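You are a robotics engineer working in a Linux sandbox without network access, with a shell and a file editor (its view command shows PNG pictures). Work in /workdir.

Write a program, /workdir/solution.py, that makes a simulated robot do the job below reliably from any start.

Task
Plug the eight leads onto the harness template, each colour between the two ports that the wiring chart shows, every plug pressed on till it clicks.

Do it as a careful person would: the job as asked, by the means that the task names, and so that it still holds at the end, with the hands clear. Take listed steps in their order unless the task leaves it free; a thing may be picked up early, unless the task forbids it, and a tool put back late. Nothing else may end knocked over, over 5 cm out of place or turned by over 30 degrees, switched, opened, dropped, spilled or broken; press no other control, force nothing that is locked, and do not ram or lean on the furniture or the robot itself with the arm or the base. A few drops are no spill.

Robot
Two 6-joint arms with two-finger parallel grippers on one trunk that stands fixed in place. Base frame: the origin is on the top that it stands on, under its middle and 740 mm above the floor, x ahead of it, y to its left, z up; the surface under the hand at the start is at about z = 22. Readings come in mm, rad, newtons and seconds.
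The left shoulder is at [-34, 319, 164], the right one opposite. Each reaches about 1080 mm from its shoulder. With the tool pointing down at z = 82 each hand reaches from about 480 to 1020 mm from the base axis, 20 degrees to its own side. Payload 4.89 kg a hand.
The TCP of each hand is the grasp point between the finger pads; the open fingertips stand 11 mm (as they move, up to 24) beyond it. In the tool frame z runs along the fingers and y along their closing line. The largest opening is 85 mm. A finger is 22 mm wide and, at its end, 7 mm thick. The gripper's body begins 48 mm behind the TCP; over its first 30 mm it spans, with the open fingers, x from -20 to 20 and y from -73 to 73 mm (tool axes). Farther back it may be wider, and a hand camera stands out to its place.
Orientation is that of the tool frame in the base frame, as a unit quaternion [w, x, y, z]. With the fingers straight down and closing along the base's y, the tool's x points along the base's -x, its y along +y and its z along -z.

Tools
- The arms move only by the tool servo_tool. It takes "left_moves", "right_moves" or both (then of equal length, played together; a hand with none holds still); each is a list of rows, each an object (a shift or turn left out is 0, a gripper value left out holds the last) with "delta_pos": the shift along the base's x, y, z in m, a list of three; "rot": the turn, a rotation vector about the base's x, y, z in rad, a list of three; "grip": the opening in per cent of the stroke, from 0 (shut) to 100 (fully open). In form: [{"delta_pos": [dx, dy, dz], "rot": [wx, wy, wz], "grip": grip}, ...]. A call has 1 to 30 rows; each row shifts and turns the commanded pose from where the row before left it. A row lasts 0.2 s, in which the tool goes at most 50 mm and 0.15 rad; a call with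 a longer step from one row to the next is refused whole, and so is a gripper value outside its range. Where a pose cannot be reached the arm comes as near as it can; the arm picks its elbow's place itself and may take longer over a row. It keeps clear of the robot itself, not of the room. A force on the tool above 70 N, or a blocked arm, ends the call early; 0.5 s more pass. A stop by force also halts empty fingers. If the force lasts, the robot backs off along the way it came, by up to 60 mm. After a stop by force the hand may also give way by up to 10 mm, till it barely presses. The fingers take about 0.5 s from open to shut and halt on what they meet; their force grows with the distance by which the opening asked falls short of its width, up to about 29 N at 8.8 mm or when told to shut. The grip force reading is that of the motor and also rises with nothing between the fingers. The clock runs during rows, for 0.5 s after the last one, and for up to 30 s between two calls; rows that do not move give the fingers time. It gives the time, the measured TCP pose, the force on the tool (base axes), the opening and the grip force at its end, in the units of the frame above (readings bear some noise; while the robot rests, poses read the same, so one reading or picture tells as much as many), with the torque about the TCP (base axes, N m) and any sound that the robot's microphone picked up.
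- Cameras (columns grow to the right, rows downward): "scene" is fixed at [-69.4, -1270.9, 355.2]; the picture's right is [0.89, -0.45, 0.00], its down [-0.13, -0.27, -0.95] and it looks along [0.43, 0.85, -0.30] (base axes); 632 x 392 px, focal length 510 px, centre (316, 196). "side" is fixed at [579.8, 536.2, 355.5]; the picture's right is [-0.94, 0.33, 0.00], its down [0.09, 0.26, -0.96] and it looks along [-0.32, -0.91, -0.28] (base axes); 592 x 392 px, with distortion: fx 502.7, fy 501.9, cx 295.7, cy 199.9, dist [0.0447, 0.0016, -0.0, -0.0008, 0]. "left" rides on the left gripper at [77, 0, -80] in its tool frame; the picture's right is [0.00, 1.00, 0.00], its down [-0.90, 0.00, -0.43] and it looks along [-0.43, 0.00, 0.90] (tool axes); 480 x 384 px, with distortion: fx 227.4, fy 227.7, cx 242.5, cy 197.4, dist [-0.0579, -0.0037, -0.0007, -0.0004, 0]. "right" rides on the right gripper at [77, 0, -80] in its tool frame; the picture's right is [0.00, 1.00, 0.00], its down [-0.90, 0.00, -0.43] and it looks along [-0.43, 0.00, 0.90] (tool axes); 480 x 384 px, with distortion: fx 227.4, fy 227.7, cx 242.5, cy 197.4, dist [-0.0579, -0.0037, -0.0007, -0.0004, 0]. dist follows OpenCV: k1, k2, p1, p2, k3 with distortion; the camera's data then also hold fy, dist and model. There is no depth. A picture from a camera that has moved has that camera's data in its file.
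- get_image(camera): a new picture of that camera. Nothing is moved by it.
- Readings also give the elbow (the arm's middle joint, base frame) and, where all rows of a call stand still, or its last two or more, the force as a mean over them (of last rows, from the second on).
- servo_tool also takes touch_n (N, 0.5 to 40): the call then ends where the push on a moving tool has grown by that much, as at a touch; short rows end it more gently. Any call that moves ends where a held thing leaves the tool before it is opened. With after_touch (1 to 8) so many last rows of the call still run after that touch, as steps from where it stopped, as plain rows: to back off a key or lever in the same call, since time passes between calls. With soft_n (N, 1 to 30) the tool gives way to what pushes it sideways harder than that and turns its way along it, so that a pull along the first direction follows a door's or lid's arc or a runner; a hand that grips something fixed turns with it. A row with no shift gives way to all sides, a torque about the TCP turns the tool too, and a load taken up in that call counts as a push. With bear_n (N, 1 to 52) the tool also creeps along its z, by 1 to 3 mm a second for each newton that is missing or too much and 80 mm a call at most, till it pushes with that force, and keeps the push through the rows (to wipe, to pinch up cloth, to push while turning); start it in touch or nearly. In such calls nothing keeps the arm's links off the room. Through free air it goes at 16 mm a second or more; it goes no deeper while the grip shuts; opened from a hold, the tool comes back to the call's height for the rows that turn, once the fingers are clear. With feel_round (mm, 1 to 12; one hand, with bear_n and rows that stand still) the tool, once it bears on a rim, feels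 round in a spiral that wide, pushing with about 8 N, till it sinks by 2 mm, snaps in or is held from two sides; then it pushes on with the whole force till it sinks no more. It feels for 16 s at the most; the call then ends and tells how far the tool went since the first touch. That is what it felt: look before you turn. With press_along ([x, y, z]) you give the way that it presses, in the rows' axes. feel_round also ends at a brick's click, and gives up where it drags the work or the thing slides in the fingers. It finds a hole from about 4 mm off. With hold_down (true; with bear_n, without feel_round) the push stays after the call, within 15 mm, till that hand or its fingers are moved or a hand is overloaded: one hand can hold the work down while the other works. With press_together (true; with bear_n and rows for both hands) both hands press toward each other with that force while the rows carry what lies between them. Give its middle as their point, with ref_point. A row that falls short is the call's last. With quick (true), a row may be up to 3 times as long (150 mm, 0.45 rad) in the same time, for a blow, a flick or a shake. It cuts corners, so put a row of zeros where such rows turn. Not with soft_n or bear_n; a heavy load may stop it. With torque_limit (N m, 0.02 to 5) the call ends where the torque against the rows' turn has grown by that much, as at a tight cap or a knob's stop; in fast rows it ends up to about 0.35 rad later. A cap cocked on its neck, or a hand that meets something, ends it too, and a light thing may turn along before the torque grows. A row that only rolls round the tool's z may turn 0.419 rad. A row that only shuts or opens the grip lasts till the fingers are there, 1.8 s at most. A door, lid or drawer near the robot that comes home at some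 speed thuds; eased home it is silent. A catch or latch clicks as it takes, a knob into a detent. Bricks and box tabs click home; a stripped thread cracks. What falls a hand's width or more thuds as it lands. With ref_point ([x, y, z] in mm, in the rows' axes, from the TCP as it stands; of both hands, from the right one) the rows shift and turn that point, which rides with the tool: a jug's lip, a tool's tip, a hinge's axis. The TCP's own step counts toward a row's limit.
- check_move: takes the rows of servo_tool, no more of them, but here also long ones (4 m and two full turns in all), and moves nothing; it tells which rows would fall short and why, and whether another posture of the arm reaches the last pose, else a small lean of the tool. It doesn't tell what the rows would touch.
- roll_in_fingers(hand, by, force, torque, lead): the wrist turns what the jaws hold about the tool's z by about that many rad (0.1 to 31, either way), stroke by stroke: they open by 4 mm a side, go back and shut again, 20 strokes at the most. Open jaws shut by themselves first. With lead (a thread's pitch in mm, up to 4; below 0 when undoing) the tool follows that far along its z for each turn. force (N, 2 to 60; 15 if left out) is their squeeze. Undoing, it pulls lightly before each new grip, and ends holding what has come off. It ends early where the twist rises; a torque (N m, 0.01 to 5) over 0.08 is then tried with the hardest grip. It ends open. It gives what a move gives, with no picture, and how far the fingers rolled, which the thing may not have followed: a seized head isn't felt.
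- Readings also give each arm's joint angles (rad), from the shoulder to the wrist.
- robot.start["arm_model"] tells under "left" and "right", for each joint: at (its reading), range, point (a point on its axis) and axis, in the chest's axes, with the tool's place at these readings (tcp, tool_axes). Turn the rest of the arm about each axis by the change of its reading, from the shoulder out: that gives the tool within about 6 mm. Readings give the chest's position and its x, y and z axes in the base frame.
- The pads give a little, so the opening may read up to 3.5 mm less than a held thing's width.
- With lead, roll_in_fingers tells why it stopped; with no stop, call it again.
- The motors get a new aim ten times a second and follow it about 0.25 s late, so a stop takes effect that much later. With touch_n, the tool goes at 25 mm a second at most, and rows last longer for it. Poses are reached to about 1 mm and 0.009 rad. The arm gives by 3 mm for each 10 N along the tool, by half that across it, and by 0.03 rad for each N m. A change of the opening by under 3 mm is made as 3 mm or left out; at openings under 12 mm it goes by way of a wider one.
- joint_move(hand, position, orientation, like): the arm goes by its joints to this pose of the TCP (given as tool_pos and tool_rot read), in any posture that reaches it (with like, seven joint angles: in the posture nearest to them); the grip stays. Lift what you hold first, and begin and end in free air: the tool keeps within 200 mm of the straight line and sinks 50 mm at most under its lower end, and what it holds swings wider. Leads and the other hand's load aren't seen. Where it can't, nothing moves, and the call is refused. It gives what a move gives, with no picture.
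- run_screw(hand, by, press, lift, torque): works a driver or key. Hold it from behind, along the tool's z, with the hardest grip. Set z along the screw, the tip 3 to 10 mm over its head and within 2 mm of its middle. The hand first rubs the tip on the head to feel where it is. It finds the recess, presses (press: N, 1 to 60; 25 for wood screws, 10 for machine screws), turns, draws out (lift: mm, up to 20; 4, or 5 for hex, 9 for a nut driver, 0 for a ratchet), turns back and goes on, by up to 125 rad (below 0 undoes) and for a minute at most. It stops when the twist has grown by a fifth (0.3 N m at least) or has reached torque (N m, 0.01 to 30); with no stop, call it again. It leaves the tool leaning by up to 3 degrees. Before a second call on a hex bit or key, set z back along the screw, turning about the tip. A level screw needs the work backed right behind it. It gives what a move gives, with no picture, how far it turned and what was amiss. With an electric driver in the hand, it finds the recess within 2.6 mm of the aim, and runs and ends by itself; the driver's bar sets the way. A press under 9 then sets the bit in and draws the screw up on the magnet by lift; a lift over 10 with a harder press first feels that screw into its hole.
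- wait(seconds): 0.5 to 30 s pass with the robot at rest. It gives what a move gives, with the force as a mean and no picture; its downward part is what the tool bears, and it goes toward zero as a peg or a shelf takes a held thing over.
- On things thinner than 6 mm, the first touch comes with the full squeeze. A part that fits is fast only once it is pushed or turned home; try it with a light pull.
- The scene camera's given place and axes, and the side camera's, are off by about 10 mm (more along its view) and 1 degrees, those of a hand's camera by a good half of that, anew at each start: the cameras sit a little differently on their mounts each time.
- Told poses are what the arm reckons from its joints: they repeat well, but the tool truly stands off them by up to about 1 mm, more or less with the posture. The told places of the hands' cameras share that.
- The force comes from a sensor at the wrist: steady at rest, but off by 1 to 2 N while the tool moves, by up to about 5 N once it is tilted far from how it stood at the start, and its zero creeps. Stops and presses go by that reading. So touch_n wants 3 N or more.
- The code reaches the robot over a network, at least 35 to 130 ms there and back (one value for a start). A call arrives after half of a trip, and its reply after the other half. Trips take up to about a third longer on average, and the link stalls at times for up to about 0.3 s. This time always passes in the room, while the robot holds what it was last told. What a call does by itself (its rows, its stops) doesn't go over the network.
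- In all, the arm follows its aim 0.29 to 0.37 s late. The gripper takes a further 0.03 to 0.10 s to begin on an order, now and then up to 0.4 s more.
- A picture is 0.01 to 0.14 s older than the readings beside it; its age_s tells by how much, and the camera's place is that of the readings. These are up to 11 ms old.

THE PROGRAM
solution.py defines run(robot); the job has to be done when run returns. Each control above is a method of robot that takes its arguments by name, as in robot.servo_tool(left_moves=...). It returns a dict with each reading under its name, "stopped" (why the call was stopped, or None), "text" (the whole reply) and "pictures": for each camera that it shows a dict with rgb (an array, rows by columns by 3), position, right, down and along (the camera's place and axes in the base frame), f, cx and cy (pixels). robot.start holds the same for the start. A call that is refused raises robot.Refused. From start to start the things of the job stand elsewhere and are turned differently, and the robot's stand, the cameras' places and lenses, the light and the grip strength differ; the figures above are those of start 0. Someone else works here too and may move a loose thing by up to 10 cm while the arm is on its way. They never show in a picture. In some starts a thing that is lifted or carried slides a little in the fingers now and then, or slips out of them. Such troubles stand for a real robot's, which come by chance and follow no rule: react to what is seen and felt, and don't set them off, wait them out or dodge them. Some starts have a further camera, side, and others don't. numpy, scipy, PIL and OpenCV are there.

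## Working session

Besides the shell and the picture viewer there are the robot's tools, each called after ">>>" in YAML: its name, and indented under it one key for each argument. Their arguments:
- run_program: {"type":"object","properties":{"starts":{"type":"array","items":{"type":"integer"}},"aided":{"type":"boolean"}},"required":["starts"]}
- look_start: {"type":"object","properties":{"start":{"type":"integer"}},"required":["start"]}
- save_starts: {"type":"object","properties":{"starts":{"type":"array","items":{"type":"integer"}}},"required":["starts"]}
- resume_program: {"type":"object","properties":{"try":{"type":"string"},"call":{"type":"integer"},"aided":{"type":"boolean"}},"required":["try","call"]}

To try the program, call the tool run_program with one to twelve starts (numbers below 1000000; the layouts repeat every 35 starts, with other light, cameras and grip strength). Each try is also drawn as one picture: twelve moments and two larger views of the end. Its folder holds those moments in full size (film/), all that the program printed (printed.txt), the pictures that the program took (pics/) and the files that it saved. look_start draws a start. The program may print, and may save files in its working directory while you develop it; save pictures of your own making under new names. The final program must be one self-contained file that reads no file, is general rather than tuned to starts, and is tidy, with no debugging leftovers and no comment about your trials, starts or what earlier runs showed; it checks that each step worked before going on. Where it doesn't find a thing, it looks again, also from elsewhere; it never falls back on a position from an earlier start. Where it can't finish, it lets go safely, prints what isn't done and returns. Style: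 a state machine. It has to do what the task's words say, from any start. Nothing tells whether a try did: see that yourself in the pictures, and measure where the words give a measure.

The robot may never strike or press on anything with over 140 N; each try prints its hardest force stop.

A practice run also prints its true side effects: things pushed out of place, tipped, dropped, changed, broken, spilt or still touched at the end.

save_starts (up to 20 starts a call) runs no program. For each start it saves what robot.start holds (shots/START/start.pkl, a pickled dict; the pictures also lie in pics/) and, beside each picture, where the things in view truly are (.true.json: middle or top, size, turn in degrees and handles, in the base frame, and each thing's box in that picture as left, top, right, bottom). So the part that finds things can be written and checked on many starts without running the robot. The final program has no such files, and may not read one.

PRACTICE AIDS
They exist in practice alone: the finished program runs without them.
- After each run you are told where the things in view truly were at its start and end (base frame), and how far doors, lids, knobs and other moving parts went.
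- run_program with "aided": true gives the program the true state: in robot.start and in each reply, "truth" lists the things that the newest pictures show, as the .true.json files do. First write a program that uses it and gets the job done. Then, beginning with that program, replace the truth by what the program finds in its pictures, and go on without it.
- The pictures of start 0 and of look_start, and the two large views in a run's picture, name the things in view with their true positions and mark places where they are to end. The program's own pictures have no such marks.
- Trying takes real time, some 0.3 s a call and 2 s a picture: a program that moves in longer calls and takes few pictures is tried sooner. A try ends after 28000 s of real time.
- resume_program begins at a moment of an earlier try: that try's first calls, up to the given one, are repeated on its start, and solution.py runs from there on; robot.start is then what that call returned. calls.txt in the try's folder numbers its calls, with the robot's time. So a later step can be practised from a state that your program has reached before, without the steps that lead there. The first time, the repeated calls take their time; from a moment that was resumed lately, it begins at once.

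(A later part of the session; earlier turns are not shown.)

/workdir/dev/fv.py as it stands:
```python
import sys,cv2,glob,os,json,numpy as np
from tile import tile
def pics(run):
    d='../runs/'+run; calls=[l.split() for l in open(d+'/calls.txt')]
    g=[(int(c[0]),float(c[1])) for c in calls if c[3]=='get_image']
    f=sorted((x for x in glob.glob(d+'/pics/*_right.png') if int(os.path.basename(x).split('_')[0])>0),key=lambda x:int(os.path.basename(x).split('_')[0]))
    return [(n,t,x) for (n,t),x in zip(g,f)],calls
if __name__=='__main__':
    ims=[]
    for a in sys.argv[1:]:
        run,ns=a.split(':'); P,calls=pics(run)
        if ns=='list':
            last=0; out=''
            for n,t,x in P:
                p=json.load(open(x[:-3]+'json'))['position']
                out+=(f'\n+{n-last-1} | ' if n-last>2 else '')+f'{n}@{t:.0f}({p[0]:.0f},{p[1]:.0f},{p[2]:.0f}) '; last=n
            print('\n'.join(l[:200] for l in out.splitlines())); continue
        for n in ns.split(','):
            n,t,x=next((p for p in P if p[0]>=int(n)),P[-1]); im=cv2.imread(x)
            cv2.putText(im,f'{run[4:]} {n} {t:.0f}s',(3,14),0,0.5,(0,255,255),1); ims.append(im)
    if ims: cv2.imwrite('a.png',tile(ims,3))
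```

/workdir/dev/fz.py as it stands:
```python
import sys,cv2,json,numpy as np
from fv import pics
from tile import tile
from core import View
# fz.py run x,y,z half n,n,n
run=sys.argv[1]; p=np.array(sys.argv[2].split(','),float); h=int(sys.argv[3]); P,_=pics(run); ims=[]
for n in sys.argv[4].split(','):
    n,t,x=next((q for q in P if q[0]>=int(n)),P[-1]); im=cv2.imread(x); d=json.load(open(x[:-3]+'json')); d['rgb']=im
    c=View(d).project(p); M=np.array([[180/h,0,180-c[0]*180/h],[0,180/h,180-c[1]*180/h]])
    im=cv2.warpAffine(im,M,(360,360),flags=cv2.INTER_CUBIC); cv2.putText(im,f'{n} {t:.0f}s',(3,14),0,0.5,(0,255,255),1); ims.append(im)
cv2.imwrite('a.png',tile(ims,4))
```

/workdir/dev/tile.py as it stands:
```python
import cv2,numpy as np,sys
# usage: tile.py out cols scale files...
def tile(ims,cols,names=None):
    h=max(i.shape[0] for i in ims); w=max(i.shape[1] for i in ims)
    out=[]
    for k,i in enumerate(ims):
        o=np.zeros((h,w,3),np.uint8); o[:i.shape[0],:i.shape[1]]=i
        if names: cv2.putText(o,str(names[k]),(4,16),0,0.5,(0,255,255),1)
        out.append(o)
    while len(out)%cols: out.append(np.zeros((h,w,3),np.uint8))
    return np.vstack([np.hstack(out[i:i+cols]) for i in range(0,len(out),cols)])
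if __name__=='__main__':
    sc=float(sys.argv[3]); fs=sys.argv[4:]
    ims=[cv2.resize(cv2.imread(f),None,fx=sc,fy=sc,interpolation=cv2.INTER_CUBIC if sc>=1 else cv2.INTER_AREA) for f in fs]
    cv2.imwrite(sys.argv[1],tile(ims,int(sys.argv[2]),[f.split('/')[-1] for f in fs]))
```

View /workdir/dev/a.png

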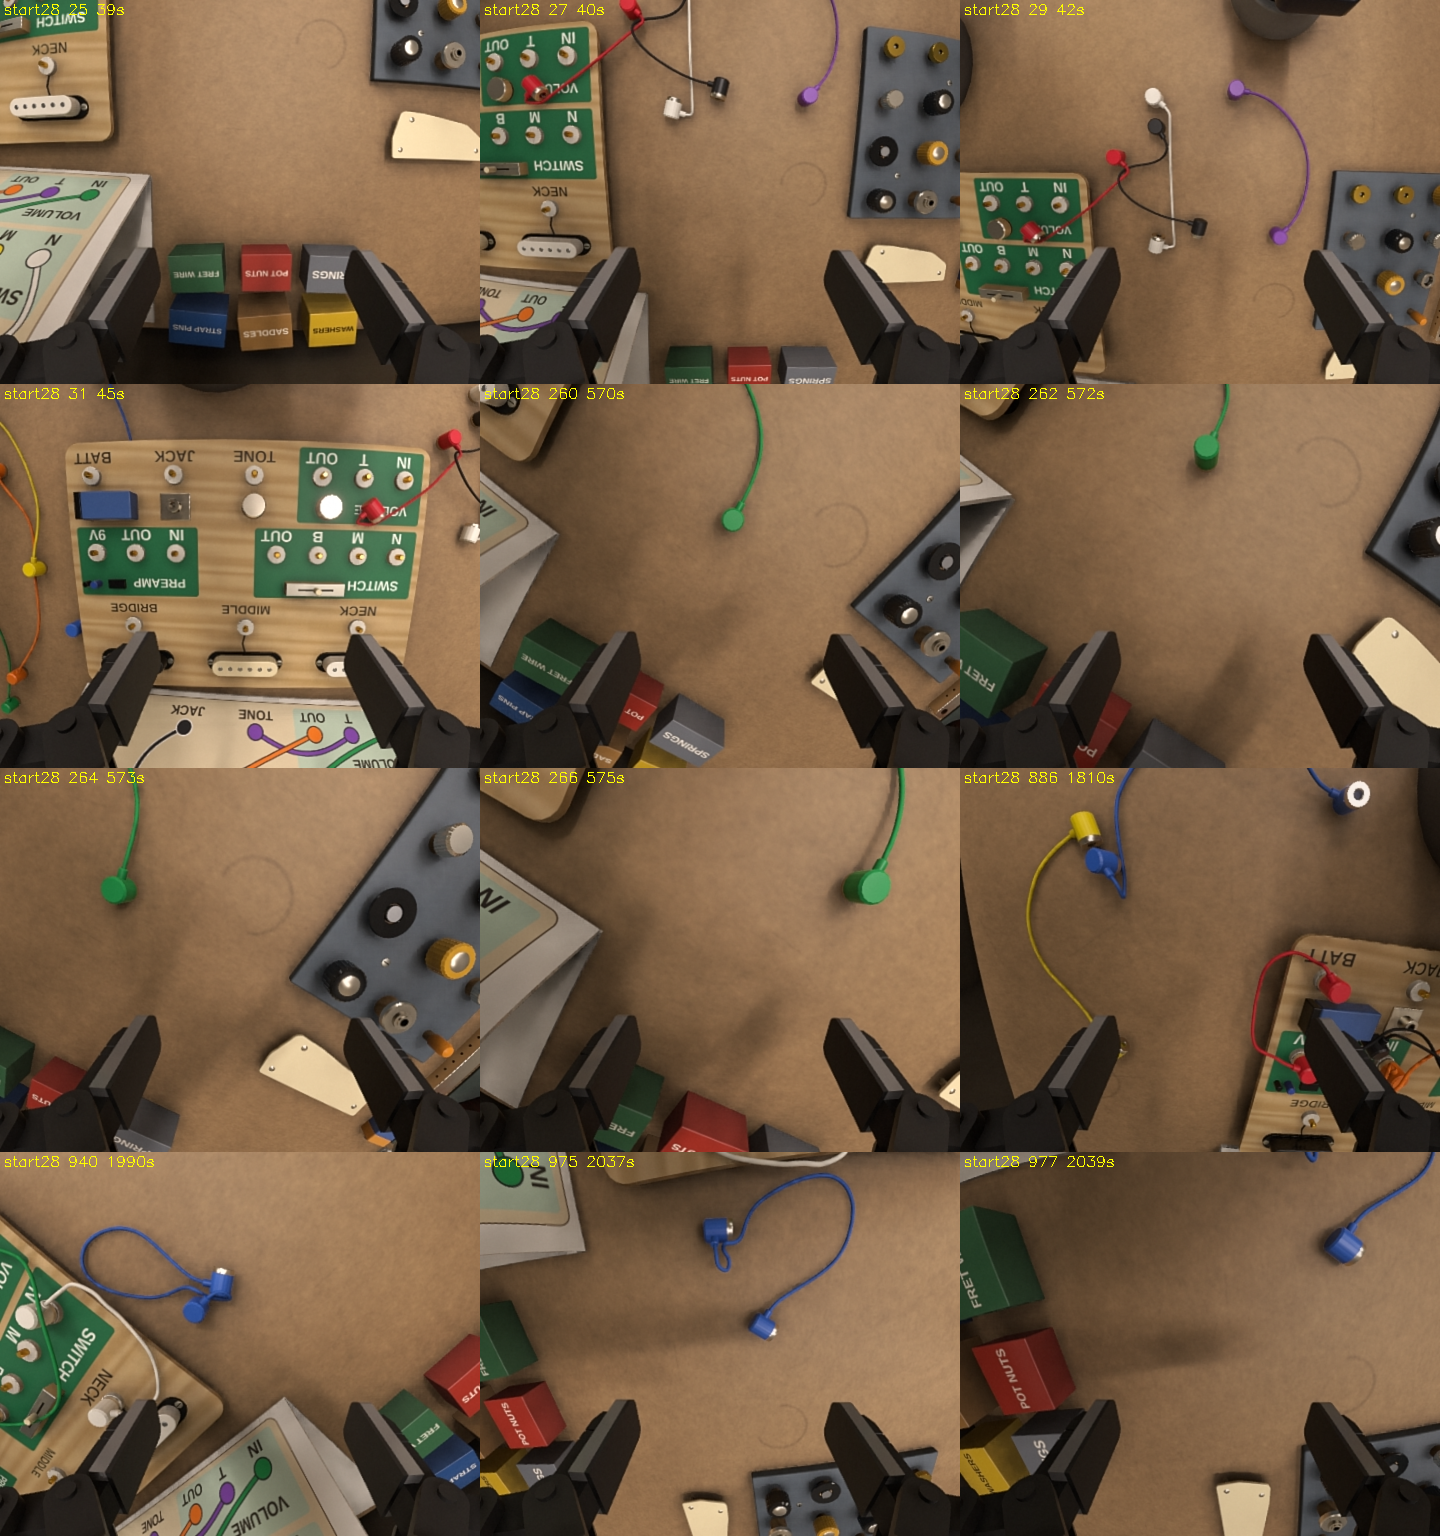

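```bash
cd /workdir/dev; export PYTHONPATH=$PYTHONPATH:.; ls ../runs/037_start28/pics | head; python - <<'E'
import cv2
from tile import tile
from fv import pics
P,_=pics('037_start28')
ims=[cv2.resize(cv2.imread('../runs/037_start28/pics/000_left.png'),(480,384))]
for n in (3,11,21,23,566,584,638,664,666,686,1261):
    n,t,x=next((p for p in P if p[0]>=int(n)),P[-1]); im=cv2.imread(x); cv2.putText(im,f'{n} {t:.0f}s',(3,14),0,0.5,(0,255,255),1); ims.append(im)
cv2.imwrite('a.png',tile(ims,3))
E
```

```text
000_left.json
000_left.png
000_right.json
000_right.png
000_scene.json
000_scene.png
000_side.json
000_side.png
004_right.json
004_right.png
```

View /workdir/dev/a.png

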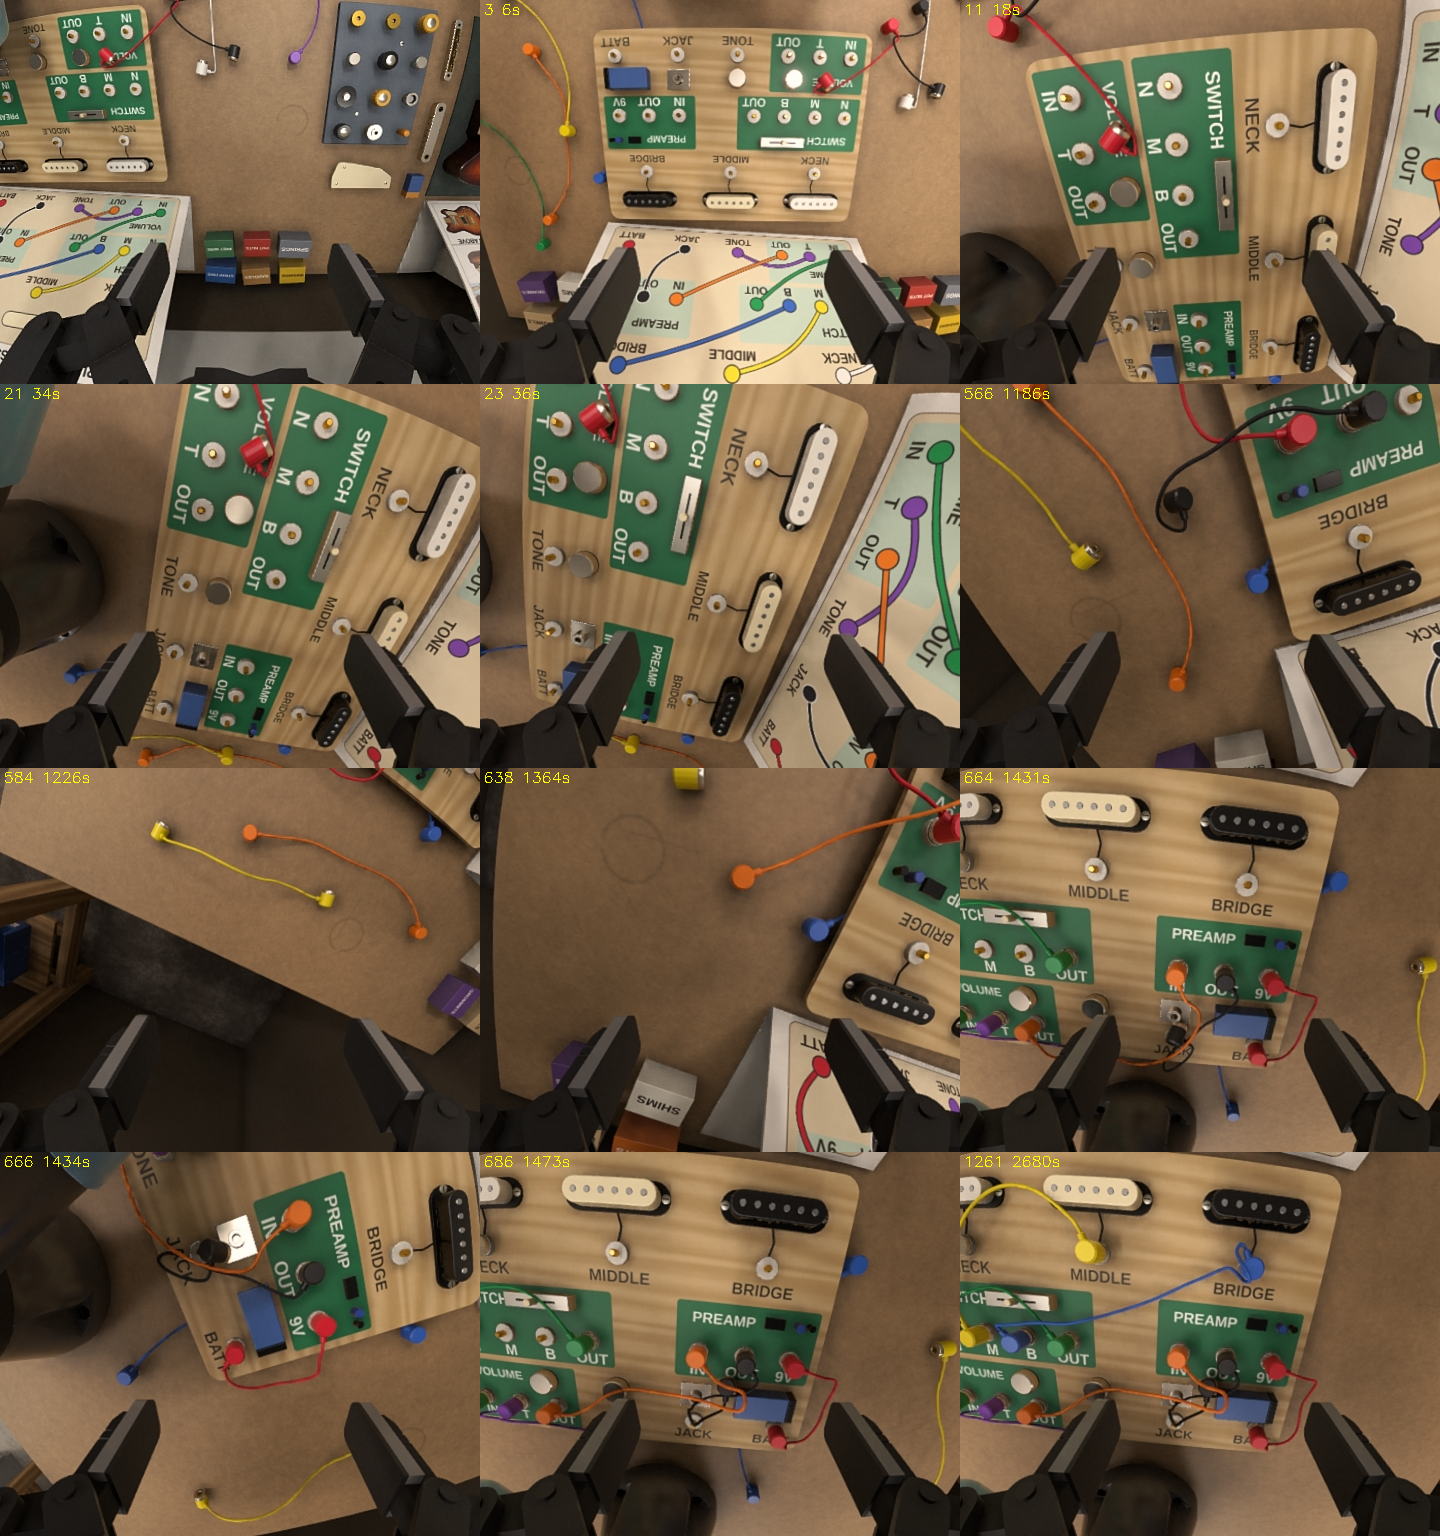

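```bash
cd /workdir/dev; export PYTHONPATH=$PYTHONPATH:.; sed -n 572,590p ../runs/037_start28/calls.txt | cut -c1-100 | tr '\n' ';'; echo; sed -n 670,686p ../runs/037_start28/calls.txt | tr '\n' ';'; python fz.py 037_start28 250,-465,35 70 664,666,686,688,748,750,1261,1263
```

```text
572 1191.0 s get_image;573 1195.2 s servo_tool;574 1197.3 s servo_tool;575 1199.2 s servo_tool;576 1201.5 s servo_tool;577 1210.9 s servo_tool;578 1212.2 s servo_tool;579 1213.9 s servo_tool;580 1220.7 s servo_tool;581 1221.8 s servo_tool;582 1223.1 s servo_tool;583 1225.8 s servo_tool;584 1225.9 s get_image;585 1228.1 s servo_tool;586 1228.2 s get_image;587 1230.1 s servo_tool;588 1230.2 s get_image;589 1232.5 s servo_tool;590 1232.6 s get_image;
670 1437.8 s get_image;671 1443.1 s servo_tool;672 1445.3 s servo_tool;673 1448.5 s servo_tool;674 1449.7 s servo_tool;675 1451.6 s servo_tool;676 1454.4 s servo_tool;677 1455.7 s servo_tool;678 1457.4 s servo_tool;679 1458.7 s servo_tool;680 1460.1 s servo_tool;681 1461.3 s servo_tool;682 1463.8 s servo_tool;683 1464.9 s servo_tool;684 1466.6 s servo_tool;685 1472.8 s servo_tool;686 1472.9 s get_image;
```

View /workdir/dev/a.png

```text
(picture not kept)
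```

```bash
cd /workdir; cat dev/parts/p2_colour.py | sed -n 1,290p
```

```text
# ---------------------------------------------------------------- colours

WOOD = np.array([150.0, 120.0, 92.0], np.float32)
# Where each lead's colour lies from the bench's own in the plane of chroma().
HUES = {"red": (120, -110), "orange": (115, -20), "yellow": (115, 72), "green": (-118, 145),
        "blue": (-190, -32), "purple": (-80, -72)}
PLUG_HUES = {"red": 317, "orange": 350, "yellow": 35, "green": 131, "blue": 189, "purple": 210}
GREY = (-52, 0)
COLOURS = list(HUES) + ["white", "black"]
# By what share a cord of each colour changes the bench's red, green and blue.
CORD_TINTS = np.array([(1, -37, -32), (10, -14, -33), (25, 33, -22), (-34, -12, -20), (-38, -25, 27), (-19, -30, 20),
                       (25, 42, 70), (-40, -42, -40)], np.float32) / 100


def chroma(rgb):
    """Hue and saturation of a white-balanced image as a vector from the colour of wood."""
    rgb = rgb + WOOD * 0.05
    share = rgb / rgb.sum(-1, keepdims=True) - WOOD / WOOD.sum()
    return np.stack([(share[..., 0] - share[..., 2]) * 350, share[..., 1] * 600], -1)


def toward(tint, hue):
    """How far a tint goes toward a hue and how far it strays, as shares of that hue."""
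    hue = np.array(hue, np.float32) / np.dot(hue, hue)
    return tint @ hue, abs(tint[..., 0] * hue[1] - tint[..., 1] * hue[0])


def likeness(rgb, ground, colour, close=False):
    """0 to 1 for each pixel: how much it looks like a lead of that colour on that ground."""
    tint = chroma(rgb)
    if colour in HUES:
        along, astray = toward(tint, HUES[colour])
        along = along * ramp(astray - 0.15 * along, 0.25, 0.1)
        if not close:
            return ramp(along, 0.15, 0.6)
        brightness = np.clip(rgb.sum(-1) / ground.sum(-1), 0.75, 1.5)
        full = np.clip(np.percentile(along, 97), 0.6, 1.3)
        return ramp(np.minimum(along / full, 1 - (1 - along / full) * brightness), 0.2, 0.75)
    plain = ramp(np.linalg.norm(tint - np.array(GREY) * 0.6, axis=-1), 85, 55)
    if colour == "white":
        paler = (rgb[..., 2] / ground[..., 2] - 1) * ramp(toward(tint, GREY)[0], 0.0, 0.4) * plain
        full = np.clip(np.percentile(paler, 97), 0.4, 1.6) if close else 0.7
        return ramp(paler / full, 0.15, 0.8)
    darker = rgb[..., 0] / ground[..., 0]
    grey = ramp(toward(tint, GREY)[0], 0.3, 0.8) * ramp(darker, 1.0, 0.8)
    return np.maximum(ramp(darker, 0.72, 0.38), grey) * plain


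def could_be(tone, colour):
    """Whether a white-balanced tone may be that of a plug of that colour."""
    tint = chroma(tone)
    if colour not in HUES:
        return np.linalg.norm(tint) < 78 and tint[0] < -15
    return colour == min(PLUG_HUES, key=lambda other: abs(wrap(PLUG_HUES[other] - heading(tint))))


def cord_share(change, colour, others):
    """How much of a cord of that colour each pixel holds, where it may be mixed with one of the others."""
    own, shares, misfits = CORD_TINTS[COLOURS.index(colour)], [], []
    for other in others:
        pair = np.array([own, CORD_TINTS[COLOURS.index(other)]])
        second = np.maximum(change @ np.linalg.pinv(pair)[:, 1:], 0)
        first = np.maximum((change - second * pair[1]) @ own / (own @ own), 0)
        shares.append(first)
        misfits.append(np.linalg.norm(change - first[..., None] * own - second * pair[1], axis=-1) + 0.03 * first)
    return np.take_along_axis(np.array(shares), np.argmin(misfits, 0)[None], 0)[0]


def ground_of(rgb, span):
    """The image with everything narrower than about half the span (pixels) taken out."""
    step = max(int(span / 15), 1)
    small = np.clip(rgb[::step, ::step] * 0.7, 1, 255).astype(np.uint8)
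    smooth = cv2.medianBlur(small, 15).astype(np.float32) / 0.7
    return cv2.resize(smooth, rgb.shape[1::-1], interpolation=cv2.INTER_LINEAR)


# ---------------------------------------------------------------- plugs in pictures

@dataclass
class Plug:
    """A plug's place: the middle of its body, and its axes (stub, sideways, mouth to top)."""
    middle: np.ndarray
    axes: np.ndarray
    match: float = 1.0

    @property
    def stub(self):
        return self.axes[:, 0]

    @property
    def axis(self):
        return self.axes[:, 2]

    @property
    def tilt(self):
        return np.degrees(np.arccos(np.clip(self.axis[2], -1, 1)))

    def at(self, height):
        return self.middle + self.axis * (height - BODY_MIDDLE)


def plug_axes(stub, axis):
    side = unit(np.cross(axis, stub))
    return np.stack([np.cross(side, axis), side, axis], -1)


class Patch:
    """A view redrawn as if aimed straight at one point, for comparing it with a plug's outline."""
    STEP, HALF = 0.8, 26

    def __init__(self, view, balance, point, colour):
        self.eye, self.range = view.eye, np.linalg.norm(point - view.eye)
        self.along = unit(point - view.eye)
        right = unit(np.cross(view.axes[:, 1], self.along))
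        self.across = np.stack([right, np.cross(self.along, right)], -1)
        wide = np.moveaxis(np.mgrid[-45:46, -45:46][::-1], 0, -1) * self.STEP
        points = point + wide @ self.across.T
        rgb = view.sample(points, view.rgb.astype(np.float32)) * balance
        rgb = cv2.GaussianBlur(rgb, (0, 0), 0.6)
        ground = ground_of(rgb, 75)
        inner = (slice(45 - self.HALF, 46 + self.HALF),) * 2
        self.rgb, self.points, self.grid = rgb[inner], points[inner], wide[inner].astype(np.float32)
        body = likeness(rgb, ground, colour, close=True)[inner].astype(np.float32)
        self.body = cv2.morphologyEx(body, cv2.MORPH_CLOSE, disc(1.5))
        along, astray = toward(chroma(self.rgb), GREY)
        along -= np.clip(toward(chroma(ground[inner]), GREY)[0], 0, 0.5)
        shiny = ramp(self.rgb[..., 2] / ground[inner][..., 2], 1.0, 1.5)
        self.metal = np.maximum(ramp(along, 0.15, 0.6) * (colour != "black"), shiny)
        self.metal = (self.metal * ramp(astray, 0.6, 0.3) * (1 - self.body)).astype(np.float32)
        self.valid = view.shows(self.points)
        self.near = self.valid & (np.linalg.norm(self.grid, axis=-1) < 20.5)
        self.colour = colour

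    def blob_ray(self, with_metal):
        """The ray through the plug-sized blob nearest to the patch's middle, or None."""
        solid = cv2.GaussianBlur((self.body + with_metal * self.metal) * self.valid, (0, 0), 1.0) > 0.45
        solid = cv2.morphologyEx(solid.astype(np.uint8), cv2.MORPH_CLOSE, disc(2))
        count, _, stats, centres = cv2.connectedComponentsWithStats(
            cv2.morphologyEx(solid, cv2.MORPH_OPEN, disc(5)))
        centres = [(centres[i] - self.HALF) * self.STEP for i in range(1, count)
                   if stats[i, cv2.CC_STAT_AREA] * self.STEP ** 2 < 620]
        if not centres:
            return None
        return unit(self.along * self.range + self.across @ min(centres, key=np.linalg.norm))

    def _flat(self, points):
        scale = self.range / ((points - self.eye) @ self.along)[:, None]
        return ((points - self.eye) @ self.across * scale).astype(np.float32), scale.astype(np.float32)

    def _cylinder(self, grid, start, end, radius):
        """Distance of the grid's points from the outlines of cylinders."""
        (a, scale_a), (b, scale_b) = self._flat(start), self._flat(end)
        length = np.linalg.norm(b - a, axis=1, keepdims=True) + 1e-6
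        way = (b - a + 1e-6) / np.linalg.norm(b - a + 1e-6, axis=1, keepdims=True)
        normal = way[:, ::-1] * np.float32([-1, 1])
        s = way @ grid.T - (way * a).sum(1, keepdims=True)
        t = abs(normal @ grid.T - (normal * a).sum(1, keepdims=True))
        width = radius * (scale_a + (scale_b - scale_a) * np.clip(s / length, 0, 1))
        distance = np.maximum(t - width, np.maximum(-s, s - length))
        for centre, offset, r in ((start, s, radius * scale_a), (end, s - length, radius * scale_b)):
            facing = abs((unit(end - start) * unit(centre - self.eye)).sum(1, keepdims=True))
            minor = r * np.maximum(facing, 0.08).astype(np.float32)
            p, q = offset / minor, t / r
            g = np.sqrt(p * p + q * q) + 1e-6
            rim = (g - 1) * g / (np.sqrt((p / minor) ** 2 + (q / r) ** 2) + 1e-7)
            distance = np.minimum(distance, np.maximum(rim, t - r))
        return distance

    def outline(self, middles, axes, swell, keep):
        """What share of each kept pixel plugs' coloured parts, their collars and their lit parts would cover."""
        grid, stub, axis = self.grid[keep], axes[:, :, 0], axes[:, :, 2]
        mouth = middles - axis * BODY_MIDDLE
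        shoulder, root, top = (mouth + axis * height for height in (COLLAR_HEIGHT, STUB_HEIGHT, HEIGHT))

        def cover(*cylinder):
            return np.clip(0.5 + (np.float32(swell)[:, None] - self._cylinder(grid, *cylinder)) / 2.0, 0, 1)
        body, collar = cover(shoulder, top, RADIUS), cover(mouth, shoulder, COLLAR_RADIUS)
        neck = np.maximum(cover(root, root + stub * STUB_REACH, STUB_RADIUS),
                          cover(root, root + stub * (STUB_REACH + 4), CORD_RADIUS))
        coloured = lit = np.maximum(body, neck)
        if self.colour == "white":
            ridge, upright = 4 * unit(UP - axis * axis[:, 2:]), ramp(axis[:, 2:], 0.5, 0.8)
            lit = (upright * cover(top - axis * 0.2, top, RADIUS)
                   + ramp(abs(axis[:, 2:]), 0.8, 0.5) * cover(shoulder + axis + ridge, top - axis + ridge, 4.5))
            lit = np.maximum(lit, 0.6 * neck * (1 - body))
        mouth_first = ((axis * unit(middles - self.eye)).sum(1) > 0)[:, None]
        in_front = np.where(mouth_first, 1 - collar, 1)
        return coloured * in_front, np.where(mouth_first, collar, collar * (1 - coloured)), lit * in_front

    def misfit(self, middles, axes, swell, sparse=False):
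        keep = self.near & (np.indices(self.near.shape) % 2 == 0).all(0) if sparse else self.near
        coloured, collar, lit = self.outline(middles, axes, swell, keep)
        body, metal = self.body[keep], self.metal[keep]
        shaded = (coloured - lit) * (0.15 + 0.6 * body)
        if self.colour not in HUES:
            lit = lit + shaded + collar * (0.15 + 0.5 * body)
        return np.concatenate([lit - body, 0.6 * (0.6 * collar - metal) * (1 - (shaded > 0) * coloured)], 1)


def lowest_point(middles, axes):
    rise = axes[..., 2, 2]
    lean = np.sqrt(np.maximum(1 - rise * rise, 0) + 1e-4)
    body = -abs(rise) * (HEIGHT - BODY_MIDDLE) - lean * RADIUS
    stub = axes[..., 2, 0] * STUB_REACH + rise * (STUB_HEIGHT - BODY_MIDDLE) - CORD_RADIUS
    return middles[..., 2] + np.min([body, stub, -rise * BODY_MIDDLE - lean * COLLAR_RADIUS], 0)


def descend(residuals, start, steps, rounds=14):
    """Damped least squares for a function that takes many guesses at once; gives (cost, guess)."""
    x, damping = np.array(start, float), 0.05
    cost = np.inf
    for _ in range(rounds):
        r = residuals(np.vstack([x, x + np.diag(steps)])).astype(float)
        slope = r[1:] - r[0]
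        normal = slope @ slope.T
        tries = [x - steps * np.linalg.solve(normal + (d * np.diag(normal).mean() + 1e-9) * np.eye(len(x)),
                                             slope @ r[0]) * gain
                 for d, gain in ((damping * 0.1, 2.0), (damping * 0.1, 1.0), (damping, 1.0), (damping * 20, 1.0))]
        costs = (residuals(np.array(tries)).astype(float) ** 2).sum(1)
        cost = r[0] @ r[0]
        if costs.min() > cost - 0.02:
            break
        x, cost = tries[costs.argmin()], costs.min()
    return cost, x


def fit_plug(views, balance, guess, colour, with_metal):
    """The plug on the bench that best explains the views near a guessed place, or None."""
    for _ in range(2):
        patches = [Patch(v, balance, guess, colour) for v in views]
        rays = [(p.eye, p.blob_ray(with_metal)) for p in patches]
        rays = [(eye, np.eye(3) - np.outer(r, r)) for eye, r in rays if r is not None]
        if len(rays) < 2:
            return None
        guess = np.linalg.solve(sum(m for _, m in rays) + 0.003 * np.eye(3),
                                sum(m @ eye for eye, m in rays) + 0.003 * guess)
    patches = [Patch(v, balance, guess, colour) for v in views]
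    tones = np.vstack([p.rgb[p.valid & (p.body > 0.5) & (np.linalg.norm(p.grid, axis=-1) < 10)] for p in patches])
    if not len(tones) or colour != "black" and not could_be(np.median(tones, 0), colour):
        return None
    turns = level(np.arange(0, 360, 15.0))
    families = [[plug_axes(t, UP) for t in turns], [plug_axes(t, -UP) for t in turns],
                [plug_axes(np.cross(UP, t) * np.cos(r) + UP * np.sin(r), t)
                 for t in turns for r in np.radians([-15, 40, 90, 140, 195])]]
    results = []
    for family, keep in zip(families, (1, 1, 4)):
        family = np.array(family)
        middles, swell = np.tile(guess, (len(family), 1)), np.zeros(len(family))
        costs = sum((p.misfit(middles, family, swell, True) ** 2).sum(1) for p in patches)
        seeds = []
        for axes in family[np.argsort(costs)]:
            if len(seeds) < keep and all(np.trace(axes.T @ s) < 2.0 for s in seeds):
                seeds.append(axes)
        if keep > 1:
            seeds.append(seeds[0] * [1, -1, -1])
        for seed in seeds:
            def residuals(x, seed=seed):
                axes = Rotation.from_rotvec(x[:, 3:6]).as_matrix() @ seed
                rest = lowest_point(x[:, :3], axes)
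                askew = axes[:, 2:, 2] * axes[:, :2, 2]
                priors = np.column_stack([x[:, 6] * 2, 3 * np.minimum(rest, 0) + 7 * np.tanh(np.maximum(rest, 0) / 4),
                                          7 * askew / np.hypot(0.1, np.linalg.norm(askew, axis=1, keepdims=True))])
                return np.hstack([p.misfit(x[:, :3], axes, x[:, 6]) for p in patches] + [priors])
            cost, x = descend(residuals, np.r_[guess, np.zeros(4)], np.r_[[0.2] * 3, [0.025] * 3, 0.1])
            results.append((cost, Plug(x[:3], Rotation.from_rotvec(x[3:6]).as_matrix() @ seed)))
    cost, plug = min(results, key=lambda r: r[0])
    blank = sum((p.body ** 2 + (0.6 * p.metal) ** 2)[p.near].sum() for p in patches)
    plug.match = 1 - cost / (blank + 1e-6)
    plug.results, plug.patches = results, patches  #D
    return plug
```

```bash
cd /workdir/dev; export PYTHONPATH=$PYTHONPATH:.; python fv.py 037_start24:list | tail -32; cat x12.py; cat stub.py
```

```text
+2 | 3@6(325,-389,366) 5@8(365,-382,265) 7@11(370,-486,217) 9@14(407,-381,222) 11@18(391,-254,218) 13@20(476,-295,221) 15@26(491,-384,400) 17@29(418,-478,233) 19@31(314,-479,232) 21@33(314,-292,233) 2
+15 | 61@116(418,-75,200) 63@118(473,-17,176) 65@119(326,-35,176) 67@121(463,-105,145) 
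+16 | 84@159(361,-54,200) 86@161(423,-108,176) 88@162(418,16,176) 90@164(300,-101,176) 
+17 | 108@211(197,-161,200) 110@215(149,-229,176) 112@217(257,-102,177) 114@219(169,-99,145) 
+14 | 129@273(422,-686,200) 131@274(497,-732,176) 133@276(446,-632,145) 135@278(366,-733,145) 
+17 | 153@321(229,-738,201) 155@323(259,-739,176) 157@325(408,-715,144) 159@326(359,-654,146) 
+15 | 175@388(454,-85,200) 177@392(371,-131,176) 179@395(530,-139,176) 181@396(470,-45,145) 
+16 | 198@440(464,-70,197) 200@442(388,-45,176) 202@444(448,-153,176) 204@445(501,6,176) 
+17 | 222@496(408,-602,270) 224@500(250,-41,200) 226@502(189,-98,177) 228@504(331,-68,176) 230@506(177,-2,176) 
+15 | 246@563(374,-660,200) 248@565(360,-750,176) 250@566(458,-676,177) 252@568(292,-648,176) 
+16 | 269@611(305,-592,230) 271@612(408,-603,270) 273@616(484,22,200) 275@618(439,-49,176) 277@620(560,-20,176) 279@622(419,72,176) 
+15 | 295@678(182,-115,200) 297@680(136,-68,176) 299@681(132,-214,175) 301@683(222,-94,145) 
+14 | 316@721(188,-99,198) 318@723(258,-56,176) 320@724(138,-29,177) 322@726(221,-174,176) 
+17 | 340@777(435,-615,270) 342@780(374,-731,201) 344@782(385,-648,175) 346@783(290,-726,177) 348@785(456,-749,176) 
+15 | 364@813(347,-738,198) 366@815(430,-748,176) 368@818(350,-654,177) 370@819(329,-820,176) 
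+15 | 386@876(436,-74,201) 388@878(369,-115,176) 390@880(508,-80,176) 392@882(352,-21,177) 
+15 | 408@919(418,-28,197) 410@921(465,-100,177) 412@924(490,21,175) 414@925(346,-63,176) 
+17 | 432@977(407,-604,270) 434@978(407,-603,271) 436@980(453,-629,160) 438@982(604,-749,176) 440@983(620,-653,175) 
+15 | 456@1054(482,-77,200) 458@1056(526,-41,177) 460@1057(438,-41,144) 462@1060(423,-173,176) 
+17 | 480@1118(304,-590,230) 482@1120(344,-611,176) 484@1122(476,-685,146) 486@1124(477,-607,145) 
+11 | 498@1146(286,-598,231) 500@1147(313,-615,176) 502@1149(413,-739,176) 504@1151(444,-631,146) 506@1153(295,-554,160) 508@1155(199,-517,202) 510@1157(113,-571,176) 
+21 | 532@1232(199,-642,270) 534@1235(418,-478,233) 536@1237(315,-480,232) 538@1240(314,-293,232) 540@1241(420,-292,233) 542@1245(412,-529,176) 544@1246(335,-624,176) 546@1248(486,-613,144) 548@1253(4
+3 | 588@1295(424,-612,200) 590@1299(419,-478,232) 592@1301(314,-479,233) 594@1304(314,-293,233) 596@1305(420,-292,232) 598@1310(388,-553,145) 600@1311(339,-626,176) 602@1313(476,-676,176) 604@1318(49
+3 | 644@1362(422,-612,201) 646@1368(419,-479,232) 648@1370(314,-478,233) 650@1373(315,-292,232) 652@1375(419,-293,233) 654@1379(387,-552,145) 656@1381(340,-626,177) 658@1382(476,-675,175) 660@1387(49
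+3 | 700@1430(423,-611,200) 702@1434(418,-478,233) 704@1437(315,-478,233) 706@1439(313,-293,232) 708@1441(419,-292,232) 710@1445(388,-553,145) 712@1447(339,-626,176) 714@1449(475,-676,176) 716@1454(49
+3 | 756@1498(424,-611,200) 758@1503(419,-479,233) 760@1505(314,-479,233) 762@1508(315,-292,232) 764@1510(419,-293,233) 766@1514(388,-552,145) 768@1516(339,-626,177) 770@1519(475,-677,176) 772@1524(49
+3 | 812@1571(422,-612,200) 814@1576(419,-479,233) 816@1578(314,-478,233) 818@1580(314,-293,234) 820@1583(418,-292,233) 822@1587(386,-553,145) 824@1590(341,-626,176) 826@1592(475,-676,176) 828@1597(49
import os; os.environ['OMP_NUM_THREADS']=os.environ['OPENBLAS_NUM_THREADS']='1'
import sys; sys.path.insert(0,'/workdir/dev')
import core, harness
from core import *
harness.LIMIT=1100
S=int(os.getcwd().split('start')[1]); TEAR=280<=S<315
class J(Job):
    def survey(self):
        r=Job.survey(self)
        for l in self.leads: l.setbacks=99 if l.colour!='blue' else PATIENCE-5
        return r
    def plan_to_unhook(self,plug,er):
        if TEAR:
            self.lead.toppled=True
            if self.eyes.past_foot(plug.middle): return None
        return Job.plan_to_unhook(self,plug,er)
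    def thread(self):
        if not TEAR: return Job.thread(self)
        h,b=self.hand,self.eyes.board
        h.move(*way_round(h,b,[(-155,-110,70)]),speed=80,rest=1)
        h.move(*way_round(h,b,[(-155, 40, 70), (-205, 150, 45), (-255, 250, 25)]),speed=20,touch_n=5)
        for k in range(40):
            h.move(shifted(h.pose,2.5*level(110.)),speed=12,rest=0)
            if k%8==0: self.robot.snap('tear',self)
            if h.width<8 or np.linalg.norm(h.force)>55: break
        self.robot.snap('tear',self)
        return State.REPORT
    def lay_out(self):
        self.lift_lead(self.plan.way[0]); self.robot.note('free'); return State.REPORT
    def withdraw(self): return State.REPORT
run=harness.guarded(lambda R:J(R).run())
import os; os.environ['OMP_NUM_THREADS']=os.environ['OPENBLAS_NUM_THREADS']='1'
import sys; sys.path.insert(0,'/workdir/dev')
import core, harness
run=harness.guarded(core.run)
```

```bash
cd /workdir/dev; export PYTHONPATH=$PYTHONPATH:.; sed -n 486,533p ../runs/037_start24/calls.txt | tr '\n' ';'; python fv.py 037_start24:480,484,498,500,502,506,508,510,532,534,542,544
```

```text
486 1123.6 s get_image;487 1127.1 s servo_tool;488 1129.4 s servo_tool;489 1130.5 s servo_tool;490 1132.9 s servo_tool;491 1134.9 s servo_tool;492 1137.2 s servo_tool;493 1138.2 s servo_tool;494 1140.7 s servo_tool;495 1141.8 s servo_tool;496 1143.1 s servo_tool;497 1145.5 s servo_tool;498 1145.5 s get_image;499 1147.1 s servo_tool;500 1147.1 s get_image;501 1148.9 s servo_tool;502 1148.9 s get_image;503 1150.7 s servo_tool;504 1150.8 s get_image;505 1152.9 s servo_tool;506 1153.0 s get_image;507 1155.3 s servo_tool;508 1155.4 s get_image;509 1157.4 s servo_tool;510 1157.4 s get_image;511 1161.5 s servo_tool;512 1163.6 s servo_tool;513 1164.7 s servo_tool;514 1167.1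 s servo_tool;515 1169.0 s servo_tool;516 1175.0 s servo_tool;517 1179.3 s servo_tool;518 1184.1 s servo_tool;519 1189.7 s servo_tool;520 1193.9 s servo_tool;521 1196.6 s servo_tool;522 1199.2 s servo_tool;523 1203.3 s servo_tool;524 1207.2 s servo_tool;525 1211.2 s servo_tool;526 1216.0 s servo_tool;527 1221.5 s servo_tool;528 1226.1 s servo_tool;529 1227.2 s servo_tool;530 1228.8 s servo_tool;531 1231.5 s servo_tool;532 1231.6 s get_image;533 1235.1 s servo_tool;
```

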